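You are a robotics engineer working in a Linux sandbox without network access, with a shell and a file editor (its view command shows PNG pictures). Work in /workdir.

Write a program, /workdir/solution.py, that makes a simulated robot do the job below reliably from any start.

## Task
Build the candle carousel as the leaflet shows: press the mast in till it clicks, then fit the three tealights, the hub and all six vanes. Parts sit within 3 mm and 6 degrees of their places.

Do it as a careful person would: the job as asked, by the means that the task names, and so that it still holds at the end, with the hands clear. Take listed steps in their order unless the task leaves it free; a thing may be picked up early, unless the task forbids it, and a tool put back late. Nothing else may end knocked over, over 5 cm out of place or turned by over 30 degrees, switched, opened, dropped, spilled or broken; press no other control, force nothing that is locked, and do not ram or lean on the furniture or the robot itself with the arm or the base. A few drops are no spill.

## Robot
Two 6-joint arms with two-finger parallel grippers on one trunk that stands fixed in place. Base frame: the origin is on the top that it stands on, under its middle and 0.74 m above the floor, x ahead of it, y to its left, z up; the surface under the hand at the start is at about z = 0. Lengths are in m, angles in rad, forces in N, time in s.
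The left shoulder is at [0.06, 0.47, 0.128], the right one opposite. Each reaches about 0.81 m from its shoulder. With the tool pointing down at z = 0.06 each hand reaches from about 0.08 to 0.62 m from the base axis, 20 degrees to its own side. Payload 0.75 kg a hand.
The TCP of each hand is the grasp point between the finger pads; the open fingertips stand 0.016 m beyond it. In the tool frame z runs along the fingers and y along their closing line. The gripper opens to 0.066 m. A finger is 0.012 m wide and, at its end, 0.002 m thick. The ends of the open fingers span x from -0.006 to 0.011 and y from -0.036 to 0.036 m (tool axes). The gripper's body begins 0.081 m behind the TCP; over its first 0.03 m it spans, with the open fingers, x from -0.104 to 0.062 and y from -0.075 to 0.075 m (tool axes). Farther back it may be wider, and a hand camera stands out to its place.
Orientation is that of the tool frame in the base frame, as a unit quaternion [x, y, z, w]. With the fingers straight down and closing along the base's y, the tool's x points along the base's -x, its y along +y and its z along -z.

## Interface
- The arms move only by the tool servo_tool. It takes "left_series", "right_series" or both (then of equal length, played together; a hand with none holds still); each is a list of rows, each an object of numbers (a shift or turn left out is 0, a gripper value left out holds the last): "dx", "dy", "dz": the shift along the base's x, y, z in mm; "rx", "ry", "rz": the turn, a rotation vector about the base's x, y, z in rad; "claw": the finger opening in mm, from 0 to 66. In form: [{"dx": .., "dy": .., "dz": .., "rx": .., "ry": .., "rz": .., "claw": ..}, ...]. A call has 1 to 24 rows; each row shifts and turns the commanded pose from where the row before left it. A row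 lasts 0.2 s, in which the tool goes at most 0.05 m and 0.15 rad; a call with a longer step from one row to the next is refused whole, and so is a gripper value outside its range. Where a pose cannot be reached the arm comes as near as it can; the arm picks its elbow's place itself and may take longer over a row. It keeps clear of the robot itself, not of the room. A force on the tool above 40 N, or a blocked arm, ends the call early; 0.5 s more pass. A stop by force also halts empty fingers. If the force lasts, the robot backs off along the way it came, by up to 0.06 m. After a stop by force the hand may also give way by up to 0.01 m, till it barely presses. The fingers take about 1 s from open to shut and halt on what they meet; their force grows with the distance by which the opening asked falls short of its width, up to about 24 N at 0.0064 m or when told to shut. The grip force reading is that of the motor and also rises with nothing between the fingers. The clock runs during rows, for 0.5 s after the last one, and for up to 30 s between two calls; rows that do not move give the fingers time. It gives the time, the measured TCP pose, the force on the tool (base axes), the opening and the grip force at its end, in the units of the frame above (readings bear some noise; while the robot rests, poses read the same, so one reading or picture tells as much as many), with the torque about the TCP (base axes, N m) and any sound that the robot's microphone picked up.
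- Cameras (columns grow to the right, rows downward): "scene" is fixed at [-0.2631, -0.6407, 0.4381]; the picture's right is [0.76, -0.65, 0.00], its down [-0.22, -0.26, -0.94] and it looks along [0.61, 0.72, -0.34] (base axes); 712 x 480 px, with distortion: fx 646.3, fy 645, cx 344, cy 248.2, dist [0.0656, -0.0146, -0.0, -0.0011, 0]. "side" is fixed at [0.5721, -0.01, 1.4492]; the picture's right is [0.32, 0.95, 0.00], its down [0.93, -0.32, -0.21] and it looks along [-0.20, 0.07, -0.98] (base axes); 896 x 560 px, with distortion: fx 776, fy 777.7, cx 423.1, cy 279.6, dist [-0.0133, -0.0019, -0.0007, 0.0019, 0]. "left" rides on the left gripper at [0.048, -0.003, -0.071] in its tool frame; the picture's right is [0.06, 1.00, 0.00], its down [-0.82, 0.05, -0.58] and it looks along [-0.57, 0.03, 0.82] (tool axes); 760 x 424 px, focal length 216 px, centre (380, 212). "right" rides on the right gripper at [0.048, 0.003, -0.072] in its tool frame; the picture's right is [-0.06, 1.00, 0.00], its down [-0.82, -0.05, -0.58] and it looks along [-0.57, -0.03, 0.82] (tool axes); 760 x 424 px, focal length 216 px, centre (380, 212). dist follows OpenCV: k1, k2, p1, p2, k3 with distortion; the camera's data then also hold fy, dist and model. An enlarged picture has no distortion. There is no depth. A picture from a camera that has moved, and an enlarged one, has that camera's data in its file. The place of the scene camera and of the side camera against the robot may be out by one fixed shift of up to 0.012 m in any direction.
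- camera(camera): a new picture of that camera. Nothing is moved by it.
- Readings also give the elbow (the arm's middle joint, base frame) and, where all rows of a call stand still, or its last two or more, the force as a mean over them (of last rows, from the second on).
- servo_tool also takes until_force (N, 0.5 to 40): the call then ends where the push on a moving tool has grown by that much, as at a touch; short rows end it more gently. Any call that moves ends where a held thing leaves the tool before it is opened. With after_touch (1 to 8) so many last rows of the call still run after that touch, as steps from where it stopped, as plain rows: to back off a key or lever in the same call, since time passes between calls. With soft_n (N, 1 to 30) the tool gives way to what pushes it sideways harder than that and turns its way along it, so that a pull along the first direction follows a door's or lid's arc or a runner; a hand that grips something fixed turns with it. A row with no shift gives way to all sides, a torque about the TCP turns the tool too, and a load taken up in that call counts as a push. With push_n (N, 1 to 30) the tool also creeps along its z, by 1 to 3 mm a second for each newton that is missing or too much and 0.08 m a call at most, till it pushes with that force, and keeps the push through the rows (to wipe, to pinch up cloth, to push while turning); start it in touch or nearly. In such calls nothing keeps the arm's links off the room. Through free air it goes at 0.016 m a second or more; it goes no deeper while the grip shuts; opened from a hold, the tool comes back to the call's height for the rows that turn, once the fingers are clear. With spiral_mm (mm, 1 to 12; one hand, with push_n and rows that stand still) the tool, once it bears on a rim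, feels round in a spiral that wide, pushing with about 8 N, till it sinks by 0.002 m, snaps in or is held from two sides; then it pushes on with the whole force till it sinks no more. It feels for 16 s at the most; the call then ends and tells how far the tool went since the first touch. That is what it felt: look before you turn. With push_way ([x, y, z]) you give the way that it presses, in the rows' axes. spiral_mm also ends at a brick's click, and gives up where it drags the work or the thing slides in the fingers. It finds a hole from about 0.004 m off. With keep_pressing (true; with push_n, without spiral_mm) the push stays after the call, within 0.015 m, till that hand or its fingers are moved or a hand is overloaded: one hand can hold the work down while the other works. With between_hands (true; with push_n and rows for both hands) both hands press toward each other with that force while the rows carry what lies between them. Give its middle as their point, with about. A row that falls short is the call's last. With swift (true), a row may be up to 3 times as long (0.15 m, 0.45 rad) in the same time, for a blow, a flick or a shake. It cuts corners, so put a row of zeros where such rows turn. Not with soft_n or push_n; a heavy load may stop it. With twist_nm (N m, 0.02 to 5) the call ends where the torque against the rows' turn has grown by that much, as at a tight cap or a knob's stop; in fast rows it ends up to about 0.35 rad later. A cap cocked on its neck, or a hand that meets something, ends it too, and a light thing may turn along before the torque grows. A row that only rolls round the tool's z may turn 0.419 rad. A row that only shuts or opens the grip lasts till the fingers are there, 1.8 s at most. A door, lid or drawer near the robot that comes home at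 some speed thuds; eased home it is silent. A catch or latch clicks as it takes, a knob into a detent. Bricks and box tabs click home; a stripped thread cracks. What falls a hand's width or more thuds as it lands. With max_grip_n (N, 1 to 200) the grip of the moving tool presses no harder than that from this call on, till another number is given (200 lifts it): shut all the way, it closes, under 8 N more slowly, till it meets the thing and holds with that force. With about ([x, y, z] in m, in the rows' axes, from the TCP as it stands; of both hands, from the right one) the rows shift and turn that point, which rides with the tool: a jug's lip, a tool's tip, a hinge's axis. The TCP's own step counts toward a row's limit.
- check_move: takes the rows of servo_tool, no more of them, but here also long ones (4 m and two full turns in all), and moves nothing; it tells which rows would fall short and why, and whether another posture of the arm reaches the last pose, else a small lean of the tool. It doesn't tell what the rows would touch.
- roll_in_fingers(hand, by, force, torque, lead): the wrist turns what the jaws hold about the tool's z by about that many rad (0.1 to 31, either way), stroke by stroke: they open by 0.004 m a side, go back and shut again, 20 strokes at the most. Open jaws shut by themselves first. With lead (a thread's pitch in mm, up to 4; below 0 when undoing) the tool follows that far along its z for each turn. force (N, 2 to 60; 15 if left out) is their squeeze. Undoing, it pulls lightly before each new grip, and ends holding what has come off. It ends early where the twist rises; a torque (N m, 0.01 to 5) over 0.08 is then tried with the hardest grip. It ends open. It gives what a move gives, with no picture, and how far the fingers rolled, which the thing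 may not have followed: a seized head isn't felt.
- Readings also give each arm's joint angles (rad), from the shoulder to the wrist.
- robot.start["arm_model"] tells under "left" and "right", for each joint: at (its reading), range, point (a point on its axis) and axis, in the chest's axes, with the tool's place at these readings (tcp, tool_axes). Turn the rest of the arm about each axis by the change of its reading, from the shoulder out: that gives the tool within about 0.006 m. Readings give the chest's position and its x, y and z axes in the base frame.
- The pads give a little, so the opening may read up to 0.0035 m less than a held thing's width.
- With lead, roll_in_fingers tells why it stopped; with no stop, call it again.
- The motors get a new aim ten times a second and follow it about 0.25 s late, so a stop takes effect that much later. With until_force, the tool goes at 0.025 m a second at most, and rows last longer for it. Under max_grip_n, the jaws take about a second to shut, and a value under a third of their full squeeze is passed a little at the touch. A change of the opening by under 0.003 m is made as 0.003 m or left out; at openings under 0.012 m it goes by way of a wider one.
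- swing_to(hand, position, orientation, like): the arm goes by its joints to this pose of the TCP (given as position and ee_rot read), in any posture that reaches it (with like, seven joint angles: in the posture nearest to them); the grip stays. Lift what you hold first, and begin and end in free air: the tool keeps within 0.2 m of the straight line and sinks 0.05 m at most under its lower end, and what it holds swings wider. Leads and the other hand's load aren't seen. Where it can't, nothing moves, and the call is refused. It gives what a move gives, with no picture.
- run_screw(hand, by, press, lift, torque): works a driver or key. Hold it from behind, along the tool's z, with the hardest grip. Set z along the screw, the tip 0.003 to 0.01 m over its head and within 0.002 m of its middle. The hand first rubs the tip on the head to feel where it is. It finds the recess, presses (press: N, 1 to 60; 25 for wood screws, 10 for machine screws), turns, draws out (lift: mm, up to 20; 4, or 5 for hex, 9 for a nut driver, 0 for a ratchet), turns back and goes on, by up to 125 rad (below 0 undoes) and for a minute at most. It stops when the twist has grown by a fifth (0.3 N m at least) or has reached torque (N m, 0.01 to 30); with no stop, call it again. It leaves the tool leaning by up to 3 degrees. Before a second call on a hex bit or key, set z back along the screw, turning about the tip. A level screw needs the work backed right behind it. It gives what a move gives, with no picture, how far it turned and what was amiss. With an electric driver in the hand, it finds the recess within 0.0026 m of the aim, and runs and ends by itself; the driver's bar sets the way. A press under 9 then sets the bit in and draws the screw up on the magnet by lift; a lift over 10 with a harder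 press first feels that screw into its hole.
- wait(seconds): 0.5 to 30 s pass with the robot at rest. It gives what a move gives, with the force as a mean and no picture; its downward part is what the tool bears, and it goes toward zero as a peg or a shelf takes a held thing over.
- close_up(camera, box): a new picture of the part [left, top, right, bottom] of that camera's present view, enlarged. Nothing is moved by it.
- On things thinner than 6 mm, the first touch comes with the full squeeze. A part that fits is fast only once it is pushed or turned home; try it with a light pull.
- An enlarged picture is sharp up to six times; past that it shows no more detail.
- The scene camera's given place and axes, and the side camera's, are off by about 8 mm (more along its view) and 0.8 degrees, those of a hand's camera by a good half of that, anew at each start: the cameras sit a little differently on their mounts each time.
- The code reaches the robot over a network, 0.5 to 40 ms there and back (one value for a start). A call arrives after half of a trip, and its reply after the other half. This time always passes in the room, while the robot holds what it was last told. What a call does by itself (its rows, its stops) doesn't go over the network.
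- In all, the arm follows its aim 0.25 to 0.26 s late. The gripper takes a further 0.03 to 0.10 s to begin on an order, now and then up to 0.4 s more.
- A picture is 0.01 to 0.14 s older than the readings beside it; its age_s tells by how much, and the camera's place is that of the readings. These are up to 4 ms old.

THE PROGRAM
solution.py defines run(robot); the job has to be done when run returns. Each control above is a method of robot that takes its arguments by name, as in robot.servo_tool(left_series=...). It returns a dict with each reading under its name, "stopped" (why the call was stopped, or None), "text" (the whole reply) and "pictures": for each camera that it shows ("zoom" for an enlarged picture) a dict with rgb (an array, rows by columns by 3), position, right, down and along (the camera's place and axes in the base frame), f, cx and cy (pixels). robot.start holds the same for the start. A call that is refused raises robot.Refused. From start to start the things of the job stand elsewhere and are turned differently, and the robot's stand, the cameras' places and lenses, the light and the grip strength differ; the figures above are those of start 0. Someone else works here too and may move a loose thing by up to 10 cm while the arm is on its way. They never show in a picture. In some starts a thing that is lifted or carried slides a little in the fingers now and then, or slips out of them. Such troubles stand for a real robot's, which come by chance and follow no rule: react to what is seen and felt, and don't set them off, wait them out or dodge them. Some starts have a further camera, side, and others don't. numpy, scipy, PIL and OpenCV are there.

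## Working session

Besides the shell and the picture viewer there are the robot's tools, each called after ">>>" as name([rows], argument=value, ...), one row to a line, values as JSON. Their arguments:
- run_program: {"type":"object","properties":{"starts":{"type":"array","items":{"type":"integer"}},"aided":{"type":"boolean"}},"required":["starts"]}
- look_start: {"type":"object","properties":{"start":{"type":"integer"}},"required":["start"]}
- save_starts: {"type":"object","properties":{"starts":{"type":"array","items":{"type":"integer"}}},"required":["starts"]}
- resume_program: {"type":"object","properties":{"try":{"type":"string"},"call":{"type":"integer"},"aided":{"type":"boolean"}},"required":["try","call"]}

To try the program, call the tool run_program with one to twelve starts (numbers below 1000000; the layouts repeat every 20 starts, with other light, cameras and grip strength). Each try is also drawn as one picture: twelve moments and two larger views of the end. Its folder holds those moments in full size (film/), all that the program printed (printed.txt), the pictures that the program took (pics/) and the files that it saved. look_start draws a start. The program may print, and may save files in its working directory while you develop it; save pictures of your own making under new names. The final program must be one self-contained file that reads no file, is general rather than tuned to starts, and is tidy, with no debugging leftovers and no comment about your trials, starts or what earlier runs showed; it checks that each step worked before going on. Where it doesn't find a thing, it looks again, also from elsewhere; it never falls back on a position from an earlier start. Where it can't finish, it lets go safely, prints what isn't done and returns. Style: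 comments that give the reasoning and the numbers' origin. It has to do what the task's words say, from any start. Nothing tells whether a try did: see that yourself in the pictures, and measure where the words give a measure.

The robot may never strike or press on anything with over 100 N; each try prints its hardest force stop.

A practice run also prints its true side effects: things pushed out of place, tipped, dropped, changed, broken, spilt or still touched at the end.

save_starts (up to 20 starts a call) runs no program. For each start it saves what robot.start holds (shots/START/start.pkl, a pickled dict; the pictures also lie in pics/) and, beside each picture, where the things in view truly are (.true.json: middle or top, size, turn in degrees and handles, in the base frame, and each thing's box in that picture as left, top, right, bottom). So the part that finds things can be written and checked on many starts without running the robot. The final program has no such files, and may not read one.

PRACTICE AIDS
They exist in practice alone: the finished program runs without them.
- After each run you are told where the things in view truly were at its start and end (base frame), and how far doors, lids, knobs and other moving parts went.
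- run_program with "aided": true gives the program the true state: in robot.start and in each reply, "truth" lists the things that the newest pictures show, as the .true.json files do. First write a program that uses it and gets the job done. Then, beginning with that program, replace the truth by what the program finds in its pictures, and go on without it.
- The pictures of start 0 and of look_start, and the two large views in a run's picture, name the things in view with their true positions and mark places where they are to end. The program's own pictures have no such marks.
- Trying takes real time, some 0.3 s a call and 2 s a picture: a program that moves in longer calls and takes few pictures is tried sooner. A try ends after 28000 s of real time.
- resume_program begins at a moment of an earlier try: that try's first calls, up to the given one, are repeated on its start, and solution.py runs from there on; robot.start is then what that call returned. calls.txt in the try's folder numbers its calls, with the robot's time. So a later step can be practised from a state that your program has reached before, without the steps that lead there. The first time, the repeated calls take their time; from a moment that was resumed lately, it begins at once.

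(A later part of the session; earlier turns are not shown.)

View /workdir/runs/033_start125/film.png

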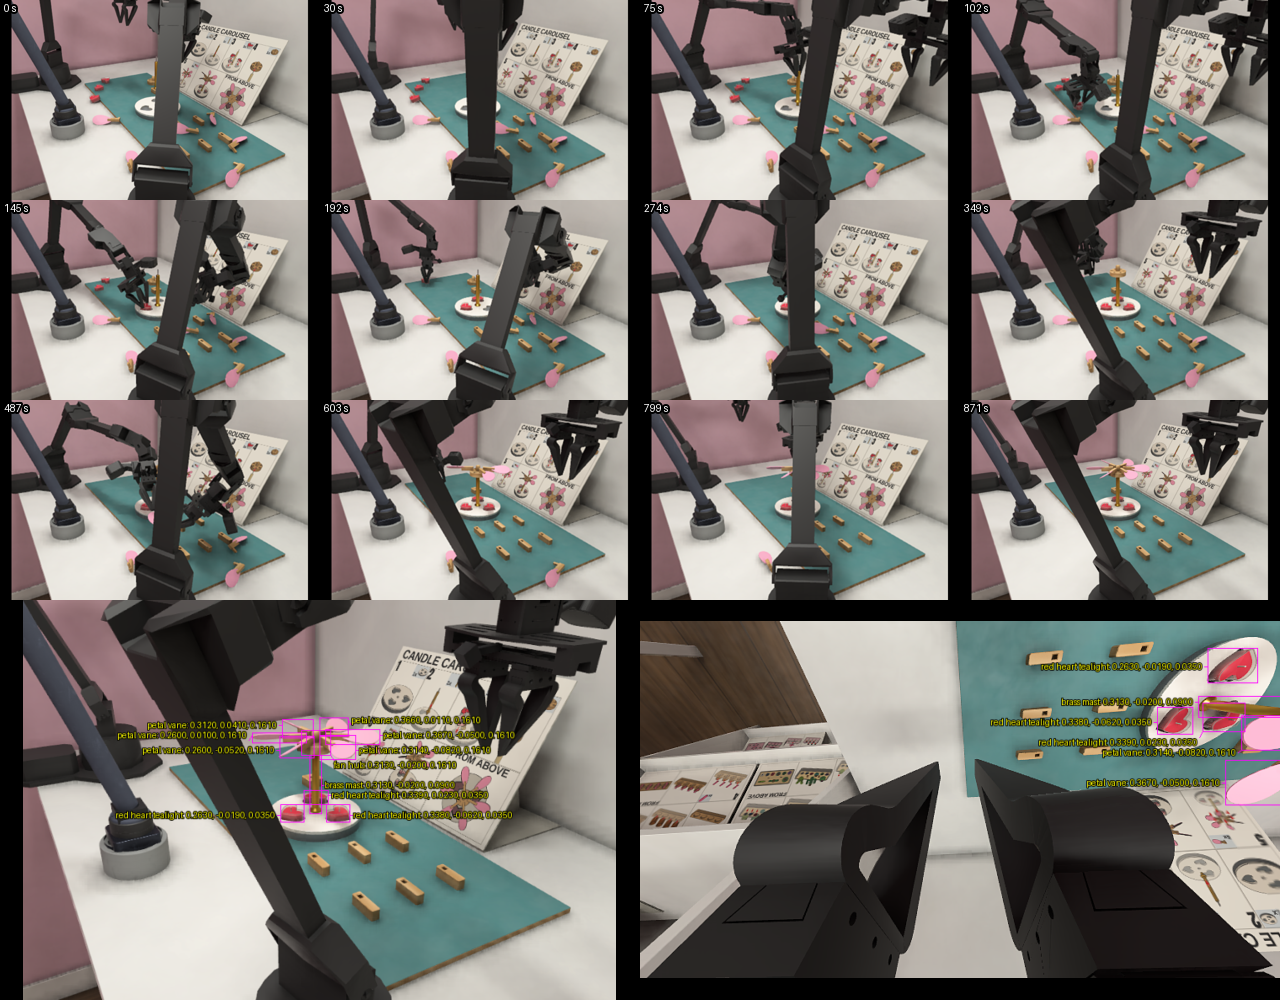

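```bash
cd /workdir; cat runs/033_*/printed.txt; cat src/e_arm.py src/h_cell.py
```

```text
# --------------------------------------------------------------------------
# Moving an arm exactly, although its joints are soft and stick
# --------------------------------------------------------------------------

class Trouble(Exception):
    """A step did not work out; the caller looks again and tries anew."""


ROW_SHIFT, ROW_TURN, ROWS_A_CALL = 0.045, 0.14, 24     # just under servo_tool's limits


def pose_from_reading(position, quaternion):
    q = unit(np.array(quaternion, float))
    return frame(rot(2 * math.atan2(np.linalg.norm(q[:3]), q[3]) * unit(q[:3])), position)


def camera_pose(picture):
    return orthonormal(frame(np.c_[picture["right"], picture["down"], picture["along"]], picture["position"]))


def joint_axes(base, q):
    """Directions of the six joint axes, a point on each, and the link poses."""
    upper, fore, wrist, tool = poses = links(base, q)
    axes = np.array([base[:3, 2], upper[:3, 1], upper[:3, 1], fore[:3, 2], wrist[:3, 1], tool[:3, 2]])
    return axes, poses[[0, 0, 1, 2, 2, 2], :3, 3], poses


def gravity_torques(q):
    """Rough torques of the links' weight (N m); the masses are guesses that only scale the sag."""
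    axes, points, poses = joint_axes(np.eye(4), q)
    torques = np.zeros(6)
    for joints, mass, at in ((2, 0.8, 0.66 * points[2]), (3, 0.7, (points[2] + points[3]) / 2),
                             (6, 0.9, apply(poses[3], [-0.01, 0, -0.11]))):
        torques[:joints] += 9.81 * mass * stack_dot(np.cross(Z, at - points), axes)[:joints]
    return torques


class Lag:
    """How far each joint stays behind its command: a sag, plus a dead band on the side it came from.

    Both are followed by a small Kalman filter per joint; the starting values
    were measured with slow steps to and fro.
    """

    SAG = np.array([0, -2.8, -2.5, -12, -8, -8]) * 1e-3      # rad per N m

    def __init__(self):
        self.state = np.c_[np.zeros(6), np.array([2, 10.5, 7, 2.5, 3, 2]) * 1e-3]
        self.spread = np.array([np.diag([0.004 ** 2, 0.001 ** 2])] * 6)

    @property
    def band(self):
        return self.state[:, 1]

    def sag(self, q):
        return self.SAG * gravity_torques(q) + self.state[:, 0]

    def learn(self, q, lag, direction, distance):
        """`direction` is +-1 for joints that have just slid slowly, else 0."""
        self.spread[:, 0, 0] += 0.0003 ** 2 + (0.003 * min(distance, 1.0)) ** 2
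        surprise = lag - self.sag(q) - direction * self.band
        for j in range(6):
            if direction[j]:
                h = np.array([1, direction[j]])
                gain = self.spread[j] @ h / (h @ self.spread[j] @ h + 0.002 ** 2)
                self.state[j] += gain * surprise[j]
                self.spread[j] -= np.outer(gain, h @ self.spread[j])
            else:
                self.state[j, 0] += surprise[j] - np.clip(surprise[j], -self.band[j] - 0.004, self.band[j] + 0.004)
        self.state[:, 1] = np.clip(self.band, 0.001, 0.025)


class Arm:
    """One arm. `q` and `pose` are true (calibrated) values; `command` is in the motors' own terms."""

    def __init__(self, robot, side):
        self.robot, self.side = robot, side
        start = robot.start
        self.shoulder = frame(np.array(start["chest axes"]).T, start["chest position"]) @ shift(0.06, -0.47 * SIDE[side])
        self.shoulder = orthonormal(self.shoulder)
        self.other = None
        self.held = self.grip = None    # the thing in the fingers, and its pose in the tool frame
        self.grasp = self.gripped = None    # how it was taken, and the opening then
        self.unsure = False             # whether that pose is in doubt
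        self.snapped = False            # whether a catch has been heard
        self.casts = []
        self.lag = Lag()
        self.note(start)
        self.calibration = Calibration(self.shoulder, inverse(self.read_pose) @ camera_pose(start["pictures"][side]))
        self.command = None

    def note(self, reply):
        self.reply = reply
        self.read_pose = pose_from_reading(reply[self.side + "_position"], reply[self.side + "_ee_rot"])
        self.opening = reply[self.side + "_opening"]
        s = SIDE[self.side]
        coarse = np.array(reply[self.side + "_joint angles"])[[0, 1, 3, 4, 5, 6]] * [s, 1, 1, s, 1, s]
        # The pose reads finer than the joints, but near a straight wrist it doesn't tell the two rolls apart.
        fine = solve(self.shoulder, self.read_pose, np.sign(coarse[4]) or 1)
        self.read_angles = fine if np.all(np.abs(fine - coarse) < 0.03) else coarse

    @property
    def q(self):
        return self.read_angles + self.calibration.offsets

    @property
    def pose(self):
        return self.calibration.tool(self.read_angles)

    def tool(self, q):
        return links(self.calibration.base, q)[..., 3, :, :]

    def angles(self, poses, flip=None):
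        """True joint angles for true tool poses; NaN where out of reach or too near a joint's end."""
        q = solve(self.calibration.base, poses, flip or np.sign(self.q[4]) or 1)
        read = q - self.calibration.offsets
        usable = np.all((read > LOWEST + END_MARGIN) & (read < HIGHEST - END_MARGIN), axis=-1)
        # A nearly straight elbow or wrist turns small corrections into wide swings.
        usable = np.array(usable & (read[..., 2] > 0.48) & (np.abs(read[..., 4]) > 0.25))
        folded = usable & (read[..., 2] > 2)
        usable[folded] = self_gap(read[folded]) > 0.003
        return np.where(usable[..., None], q, np.nan)

    def call(self, method, **arguments):
        try:
            reply = method(**arguments)
        except self.robot.Refused as refusal:
            raise Trouble("the robot refused a move: %s" % refusal) from None
        self.snapped |= "heard: snap" in reply["text"]
        for arm in (self, self.other):
            arm.note(reply)
            if arm.held:
                arm.held.pose = arm.pose @ arm.grip
        return reply

    def anchor(self):
        """Make the command known exactly: rows are relative to it, but no reading tells it."""
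        self.command = self.read_angles + self.lag.sag(self.q)
        pose = links(self.shoulder, self.command)[3]
        half = rot_vector(pose[:3, :3]) / 2
        quaternion = np.r_[math.sin(np.linalg.norm(half)) * unit(half), math.cos(np.linalg.norm(half))]
        self.call(self.robot.swing_to, hand=self.side, position=pose[:3, 3].tolist(), orientation=quaternion.tolist(),
                  like=list(self.reply[self.side + "_joint angles"]))

    def send(self, commands, opening=None):
        """One row for each set of commanded angles."""
        poses = links(self.shoulder, np.vstack([self.command, commands]))[:, 3]
        rows = []
        for a, b in zip(poses, poses[1:]):
            step = difference(a, b)
            count = 1 + int(max(np.linalg.norm(step[:3]) / 0.0495, np.linalg.norm(step[3:]) / 0.149))
            values = (step * [1e3, 1e3, 1e3, 1, 1, 1] / count).tolist()
            rows += [dict(zip(("dx", "dy", "dz", "rx", "ry", "rz"), values)) for _ in range(count)]
        if opening is not None:
            rows[0]["claw"] = min(66.0, max(0.0, opening / MM))
        for first in range(0, len(rows), ROWS_A_CALL):
            series = {self.side + "_series": rows[first:first + ROWS_A_CALL]}
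            reply = self.call(self.robot.servo_tool, **series)
            if reply["stopped"] or "as far as the arm can" in reply["text"]:
                log("cut short", [t for t in reply["text"].split("\n") if "as far as" in t], reply["stopped"], self.side, self.read_angles)
                self.anchor()
                raise Trouble("a move was cut short: %s" % (reply["stopped"] or "out of reach"))
        self.command = commands[-1]

    def rows_between(self, a, b, speed):
        """Angles from a to b, evenly spaced so that no row is too long."""
        poses = self.tool(np.linspace(a, b, 13))
        steps = np.array([apart(p, n) for p, n in zip(poses, poses[1:])])
        count = max(12 * (steps / [ROW_SHIFT, ROW_TURN]).max() / speed, np.abs(b - a).max() / 0.3)
        return np.linspace(a, b, max(1, math.ceil(count)) + 1)[1:]

    def follow(self, path, opening=None, rest=1):
        """Go through closely spaced true angles, leading each joint by its lag; then rest for some rows."""
        before, command = self.q, self.command
        direction, commands = np.zeros(6), []
        for q, move in zip(path, np.diff(np.vstack([before, path]), axis=0)):
            direction = np.where(np.abs(move) > 1e-4, np.sign(move), direction)
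            lead = self.lag.sag(q) + direction * self.lag.band
            command = np.where(direction != 0, q - self.calibration.offsets + lead, command)
            commands.append(command)
        self.send(np.array(commands + [command] * rest), opening)
        gone = self.q - before
        self.lag.learn(self.q, command - self.read_angles, direction * (np.abs(gone) > 0.002), np.linalg.norm(gone))

    def line(self, goal, step):
        """True angles along a straight line of the tool, `step` (m) apart."""
        start = self.pose
        d = difference(start, goal)
        count = math.ceil(max(np.linalg.norm(d[:3]) / step, np.linalg.norm(d[3:]) / min(8 * step, 0.11), 1))
        poses = np.array([moved(start, d * k / count) for k in range(1, count + 1)])
        path = solve(self.calibration.base, poses, np.sign(self.q[4]) or 1)
        read = path - self.calibration.offsets
        if not (np.all((read > LOWEST + END_MARGIN / 3) & (read < HIGHEST - END_MARGIN / 3))
                and np.abs(np.diff(np.vstack([self.q, path]), axis=0)).max() < 0.5):
            raise Trouble("a short straight move is out of reach")
        return path

    def spare_big_joints(self, path, point):
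        """Leave out joint moves that are too small to be made, and let the wrist make up for them.

        A joint slips by 3 to 5 mrad at the least. At the waist that is 2 mm,
        at the wrist under 1 mm, for a lean that doesn't matter.
        """
        now = self.q
        stay = np.abs(path - now).max(0) < [0.006, 0.004, 0.004, 0, 0, 0.008]
        path = np.where(stay, now, path), path[-1]
        goal, (axes, points, poses) = self.tool(path[1]), joint_axes(self.calibration.base, path[0][-1])
        at = apply(poses[3], point)
        weights = 1 / np.array([0.3 * MM, 0.3 * MM, 1 * MM, 0.015, 0.015, 0.015])
        slope = np.c_[np.cross(axes, at - points), axes].T * weights[:, None] * ~stay
        miss = np.r_[apply(goal, point) - at, difference(poses[3], goal)[3:]] * weights
        change = np.linalg.solve(slope.T @ slope + np.eye(6) / 0.03 ** 2, slope.T @ miss)
        path = path[0] + np.linspace(0, 1, len(path[0]) + 1)[1:, None] * change
        return np.where(np.abs(path - now).max(0) < 0.0015, now, path)

    def go(self, goal, step=0.012, within=None, point=TIP, **options):
        """Move straight to a pose; with `within` (m), correct till `point` of the tool is that near."""
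        self.follow(self.spare_big_joints(self.line(goal, step), point), **options)
        for _ in range(4 if within else 0):
            if self.miss(goal, point) < within:
                break
            self.follow(self.spare_big_joints(self.line(goal, step), point))

    def miss(self, goal, point=TIP):
        """How far a point of the tool is from where it should be; height counts half."""
        return np.linalg.norm((apply(self.pose, point) - apply(goal, point)) * [1, 1, 0.5])
# --------------------------------------------------------------------------
# Both arms in the scene: travelling, looking, and the opening survey
# --------------------------------------------------------------------------

# Tool poses for the right arm in the robot's frame (mirrored for the left): x, y, z (m), then its
# turn about the vertical and its leans about its own y and x (degrees). They were chosen so that
# every place in reach is seen from several sides, and every joint swings far enough to tell its
# offset from the others'. All keep the arm above the mast, and clear of the leaflet and the wall.
SURVEY = [(0.26, -0.20, 0.30, -10, -5, -5), (0.15, -0.11, 0.25, 20, -5, -20), (0.15, -0.09, 0.23, -30, 20, -25),
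          (0.42, -0.33, 0.25, -135, 35, 30), (0.18, -0.37, 0.22, -40, 10, -27), (0.22, -0.43, 0.18, 35, 0, -25),
          (0.37, -0.06, 0.23, 165, 35, -5), (0.44, -0.38, 0.23, 170, -5, 0)]
PARKED = (0.28, -0.42, 0.28, 0, 0, 0)
ARMS_APART = 0.06       # leaves room for the short straight moves, which don't mind the other arm


def hand_things(arm):
    return [Thing("fingers", fingers_shape(round(arm.opening / MM)), arm.pose), Thing("gripper", GRIPPER, arm.pose)]


def board_agreement(view, poses, pixels, teal):
    """For stacked camera poses: how well teal pixels fall on the bare board, and the others off it."""
    rays = np.c_[(pixels - view.middle) / view.f, np.ones(len(pixels))] @ np.swapaxes(poses[:, :3, :3], 1, 2)
    eyes = poses[:, None, :3, 3]
    slope = rays[..., :2] / np.maximum(-rays[..., 2:], 0.05)
    on_board = -(np.abs(eyes[..., :2] + slope * (eyes[..., 2:] - BOARD_TOP)) - BOARD_HALF).max(-1)
    off_base = np.linalg.norm(eyes[..., :2] + slope * (eyes[..., 2:] - 0.02) - [-0.01, 0], axis=-1) - 0.088
    return np.clip(np.minimum(on_board, off_base) / 0.006, -1, 1) @ teal / len(pixels)


def search_camera(view, spread):
    """A rough camera pose from the board's outline alone, by a narrowing random search."""
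    rng = np.random.default_rng(0)
    pixels = rng.integers(0, view.size, (2500, 2))
    pixels = pixels[view.mask(BLACK)[pixels[:, 1], pixels[:, 0]] < 100][:1200]
    teal = view.mask(TEAL)[pixels[:, 1], pixels[:, 0]] / 127.5 - 1
    steps = rng.normal(size=(600, 6)) * spread
    for _ in range(9):
        poses = np.array([moved(view.pose, step) for step in steps])
        score = board_agreement(view, poses, pixels, teal) - 0.001 * ((steps / spread) ** 2).sum(1)
        best = steps[np.argsort(-score)[:25]]
        steps = np.vstack([best[:5], rng.multivariate_normal(best.mean(0), 1.5 * np.cov(best.T), 200)])
    return moved(view.pose, best[0])


class Cell:
    def __init__(self, robot):
        self.robot = robot
        self.arms = self.left, self.right = Arm(robot, "left"), Arm(robot, "right")
        self.left.other, self.right.other = self.right, self.left
        self.scene = Scene(self.arms)

    def posture(self, arm, x, y, z, spin, lean_y, lean_x):
        s = SIDE[arm.side]
        R = rot(s * spin * DEG * Z) @ DOWN @ rot(np.array([s * lean_x, lean_y, 0]) * DEG)
        return arm.angles(arm.calibration.base @ inverse(arm.shoulder) @ frame(R, (x, s * y, z)))

    def travel(self, arm, goal, opening=None, meeting=False):
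        """Take the arm to these angles by a clear route; the other arm makes way unless they are to meet."""
        widest = max(arm.opening, opening or 0)
        if not meeting and ball_gap(*arm_balls(arm, goal, widest), *arm_balls(arm.other, arm.other.q)) < ARMS_APART:
            self.park(arm.other, make_way=False)
        way = self.scene.route(arm, goal, widest)
        if way is None and not meeting and self.scene.route(arm, goal, widest, other=False):
            self.park(arm.other, make_way=False)
            way = self.scene.route(arm, goal, widest)
        if way is None:
            raise Trouble("no clear route")
        self.drive(arm, way, opening)

    def drive(self, arm, way, opening=None):
        path = []
        for a, b in zip([arm.q] + way, way):
            # Each stretch eases out, so that the lagging arm cuts no corner and comes to rest evenly.
            rows = np.vstack([a, arm.rows_between(a, b, 1.0)])
            path += list(rows[1:-1]) + [b + 0.3 * (rows[-2] - b), b]
        arm.follow(np.array(path), opening)

    def park(self, arm, make_way=True):
        goal = self.posture(arm, *PARKED)
        if np.abs(goal - arm.q).max() > 0.05:
            if make_way:
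                return self.travel(arm, goal)
            way = self.scene.route(arm, goal)
            if way is None:
                raise Trouble("the arms are in each other's way")
            self.drive(arm, way)

    def look(self, arm, at=None, radius=0.0):
        """A picture from the hand's camera; given a ball (m), an enlarged one of just that."""
        if at is None:
            picture = self.robot.camera(camera=arm.side)["pictures"][arm.side]
            arm.casts += filter(None, [colour_cast(picture["rgb"])])
        else:
            whole = self.robot.start["pictures"][arm.side]
            size = np.array(whole["rgb"].shape[1::-1])
            x, y, depth = apply(inverse(arm.pose @ arm.calibration.mount), at)
            depth = max(depth, 0.02)
            # Enlarged pictures gain detail up to six times.
            half = size / 2 * np.clip(2 * whole["f"] * radius / depth / size[1], 1 / 6, 1)
            middle = np.clip(whole["f"] * np.array([x, y]) / depth + [whole["cx"], whole["cy"]], half, size - half)
            box_px = np.r_[middle - half, middle + half].round().astype(int).tolist()
            picture = self.robot.close_up(camera=arm.side, box=box_px)["pictures"]["zoom"]
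        return self.view_of(arm, picture)

    def view_of(self, arm, picture):
        view = View(picture, arm.pose @ arm.calibration.mount, np.median(arm.casts or [(0, 0)], axis=0))
        view.arm, view.read_angles = arm, arm.read_angles
        view.blockers = [hand_things(a)[0] for a in self.arms] + hand_things(arm.other)[1:]
        return view

    def in_view(self, arm, thing):
        """Whether a hand's camera would show a thing well from where it is."""
        view = self.view_of(arm, self.robot.start["pictures"][arm.side])
        points = apply(thing.pose, thing.shape.outposts())
        pixels, depth = view.project(points)
        seen = view.inside(pixels, depth, 20) & view.unhidden(points, [t for t in self.scene.things if t is not thing])
        return np.linalg.norm(view.pose[:3, 3] - thing.middle) < 0.27 and seen.mean() > 0.55

    def viewpoint(self, arm, thing, back, lean=(0, 45), unlike=()):
        """Angles from which the hand's camera sees a thing well, from a direction unlike some others."""
        at = thing.middle
        R = np.array([rot(tip * DEG * heading(azimuth)) @ DOWN @ rot(spin * DEG * Z)
                      for tip in range(lean[0], lean[1] + 1, 15) for azimuth in range(0, 360, 30)
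                      for spin in range(0, 360, 45)])
        tools = np.tile(np.eye(4), (len(R), 1, 1))
        tools[:, :3, :3], tools[:, :3, 3] = R, at - back * R[:, :, 2]
        q = arm.angles(tools, 1)
        usable = np.flatnonzero(~np.isnan(q).any(1))
        if not len(usable):
            return None
        usable = usable[self.scene.arm_gap(arm, q[usable], other=False) > ROUTE_MARGIN]
        others = [t for t in self.scene.things if t is not thing]
        if arm.other.held is thing:
            usable = usable[ball_gap(*arm_balls(arm, q[usable]), *arm_balls(arm.other, arm.other.q)) > ARMS_APART]
            others += hand_things(arm.other)
        q, eyes = q[usable], (tools[usable] @ arm.calibration.mount)[:, :3, 3]
        cost = awkwardness(q) + 0.03 * np.linalg.norm((q - arm.q) * ROWS_PER_RAD, axis=1)
        for eye in unlike:
            cost += 3 * (unit(eyes - at) @ unit(eye - at)).clip(0) ** 4
        points = apply(thing.pose, thing.shape.outposts())
        best = np.argsort(cost)[:25]
        for k in best:
            cost[k] += 4 * (1 - unhidden(eyes[k], points, others).mean())
        return q[best[np.argmin(cost[best])]] if len(best) else None

    def localise(self, view, roughly):
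        """Fit the camera to the board and what is fixed on it. Gives the fit."""
        fixed, things = self.scene.fixed, self.scene.things
        expected, tool = view.pose, view.blockers[self.arms.index(view.arm)]
        movers = [view, tool]
        if roughly:
            motion = search_camera(view, np.array([0.02, 0.02, 0.008, 0.06, 0.06, 0.06])) @ inverse(view.pose)
            view.pose, tool.pose = motion @ view.pose, motion @ tool.pose
            fit_edges([(view, t) for t in fixed[::2]], movers, things, (20, 12, 8), prior(0.02, 0.1), expected)
        return fit_edges([(view, t) for t in fixed], movers, things, (8, 5, 3, 2, 2, 1), prior(0.02, 0.1), expected)

    def calibrate_with(self, view):
        calibration = view.arm.calibration
        expected = view.pose
        fit = self.localise(view, len(calibration.sightings) < 3)
        if fit.share < 0.5 and len(calibration.sightings) >= 3:
            self.repose(view)
            fit = self.localise(view, True)
        log(view.arm.side, "share %.2f" % fit.share, fit.count, np.array(apart(expected, view.pose)) / [MM, DEG])
        if fit.share >= 0.45 and fit.count > 100:
            calibration.sightings.append((view.read_angles, view.pose, fit.information))
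            calibration.refit()
        else:
            self.repose(view)

    def repose(self, view):
        """Put a view where the present calibration says it was."""
        tool = view.arm.calibration.tool(view.read_angles)
        view.pose = tool @ view.arm.calibration.mount
        view.blockers[self.arms.index(view.arm)].pose = tool

    def find_board(self, views):
        """Move the world's origin from the robot to the board's middle, as the first pictures show it."""
        guesses = []
        for view in views:
            seen_from = view.pose
            view.pose = shift(-0.35) @ seen_from      # only the middle of the search: the board is within reach
            guesses.append(search_camera(view, np.array([0.08, 0.1, 0.008, 0.06, 0.06, 0.1]))[:2, 3] - seen_from[:2, 3])
        log("board", guesses)
        for arm in self.arms:
            arm.calibration.nominal_base = shift(*np.mean(guesses, axis=0)) @ arm.shoulder
            arm.calibration.adopt(arm.calibration.errors)

    def sight_fingers(self, arm, views):
        """The board can't tell how the camera is turned about the tool's axis; the fingers in its picture do."""
        fingers = Thing("fingers", fingers_shape(round(arm.opening / MM)), np.eye(4))
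        views = [copy.copy(view) for view in views]
        for view in views:
            view.pose, view.blockers = arm.calibration.mount, []
        fit = fit_edges([(view, fingers) for view in views], views, [], (4, 3, 2, 1, 0.5), prior(0.002, 0.02))
        log("fingers", fit.share, difference(arm.calibration.mount, views[0].pose) * 1e3, np.array(fit.doubt()) * 1e3)
        if fit.share > 0.4:
            arm.calibration.finger_sighting = views[0].pose, fit.information / len(views)
            arm.calibration.refit()

    def sweep(self, arm, postures):
        """Views from those of some postures that are free; each one also improves the calibration."""
        views = []
        for posture in postures:
            goal = self.posture(arm, *posture)
            if not np.isnan(goal).any() and self.scene.arm_gap(arm, goal[None], other=False)[0] > ROUTE_MARGIN:
                with contextlib.suppress(Trouble):
                    self.travel(arm, goal)
                    views.append(self.look(arm))
                    self.calibrate_with(views[-1])
        return views

    def survey(self):
        """Look over the table with both hands' cameras, and calibrate the arms on the way. Gives the views."""
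        views = []
        for arm in self.arms:
            arm.anchor()
            # The board isn't found yet, but this way only rises, and the hands start above the mast.
            self.drive(arm, [self.posture(arm, *SURVEY[0])], WIDE_OPEN)
            views.append(self.look(arm))
        self.find_board(views)
        for view in views:
            self.repose(view)
            self.calibrate_with(view)
        for arm in self.arms:
            views += self.sweep(arm, SURVEY[1:])
            self.sight_fingers(arm, [view for view in views if view.arm is arm][:4])
        return views
```

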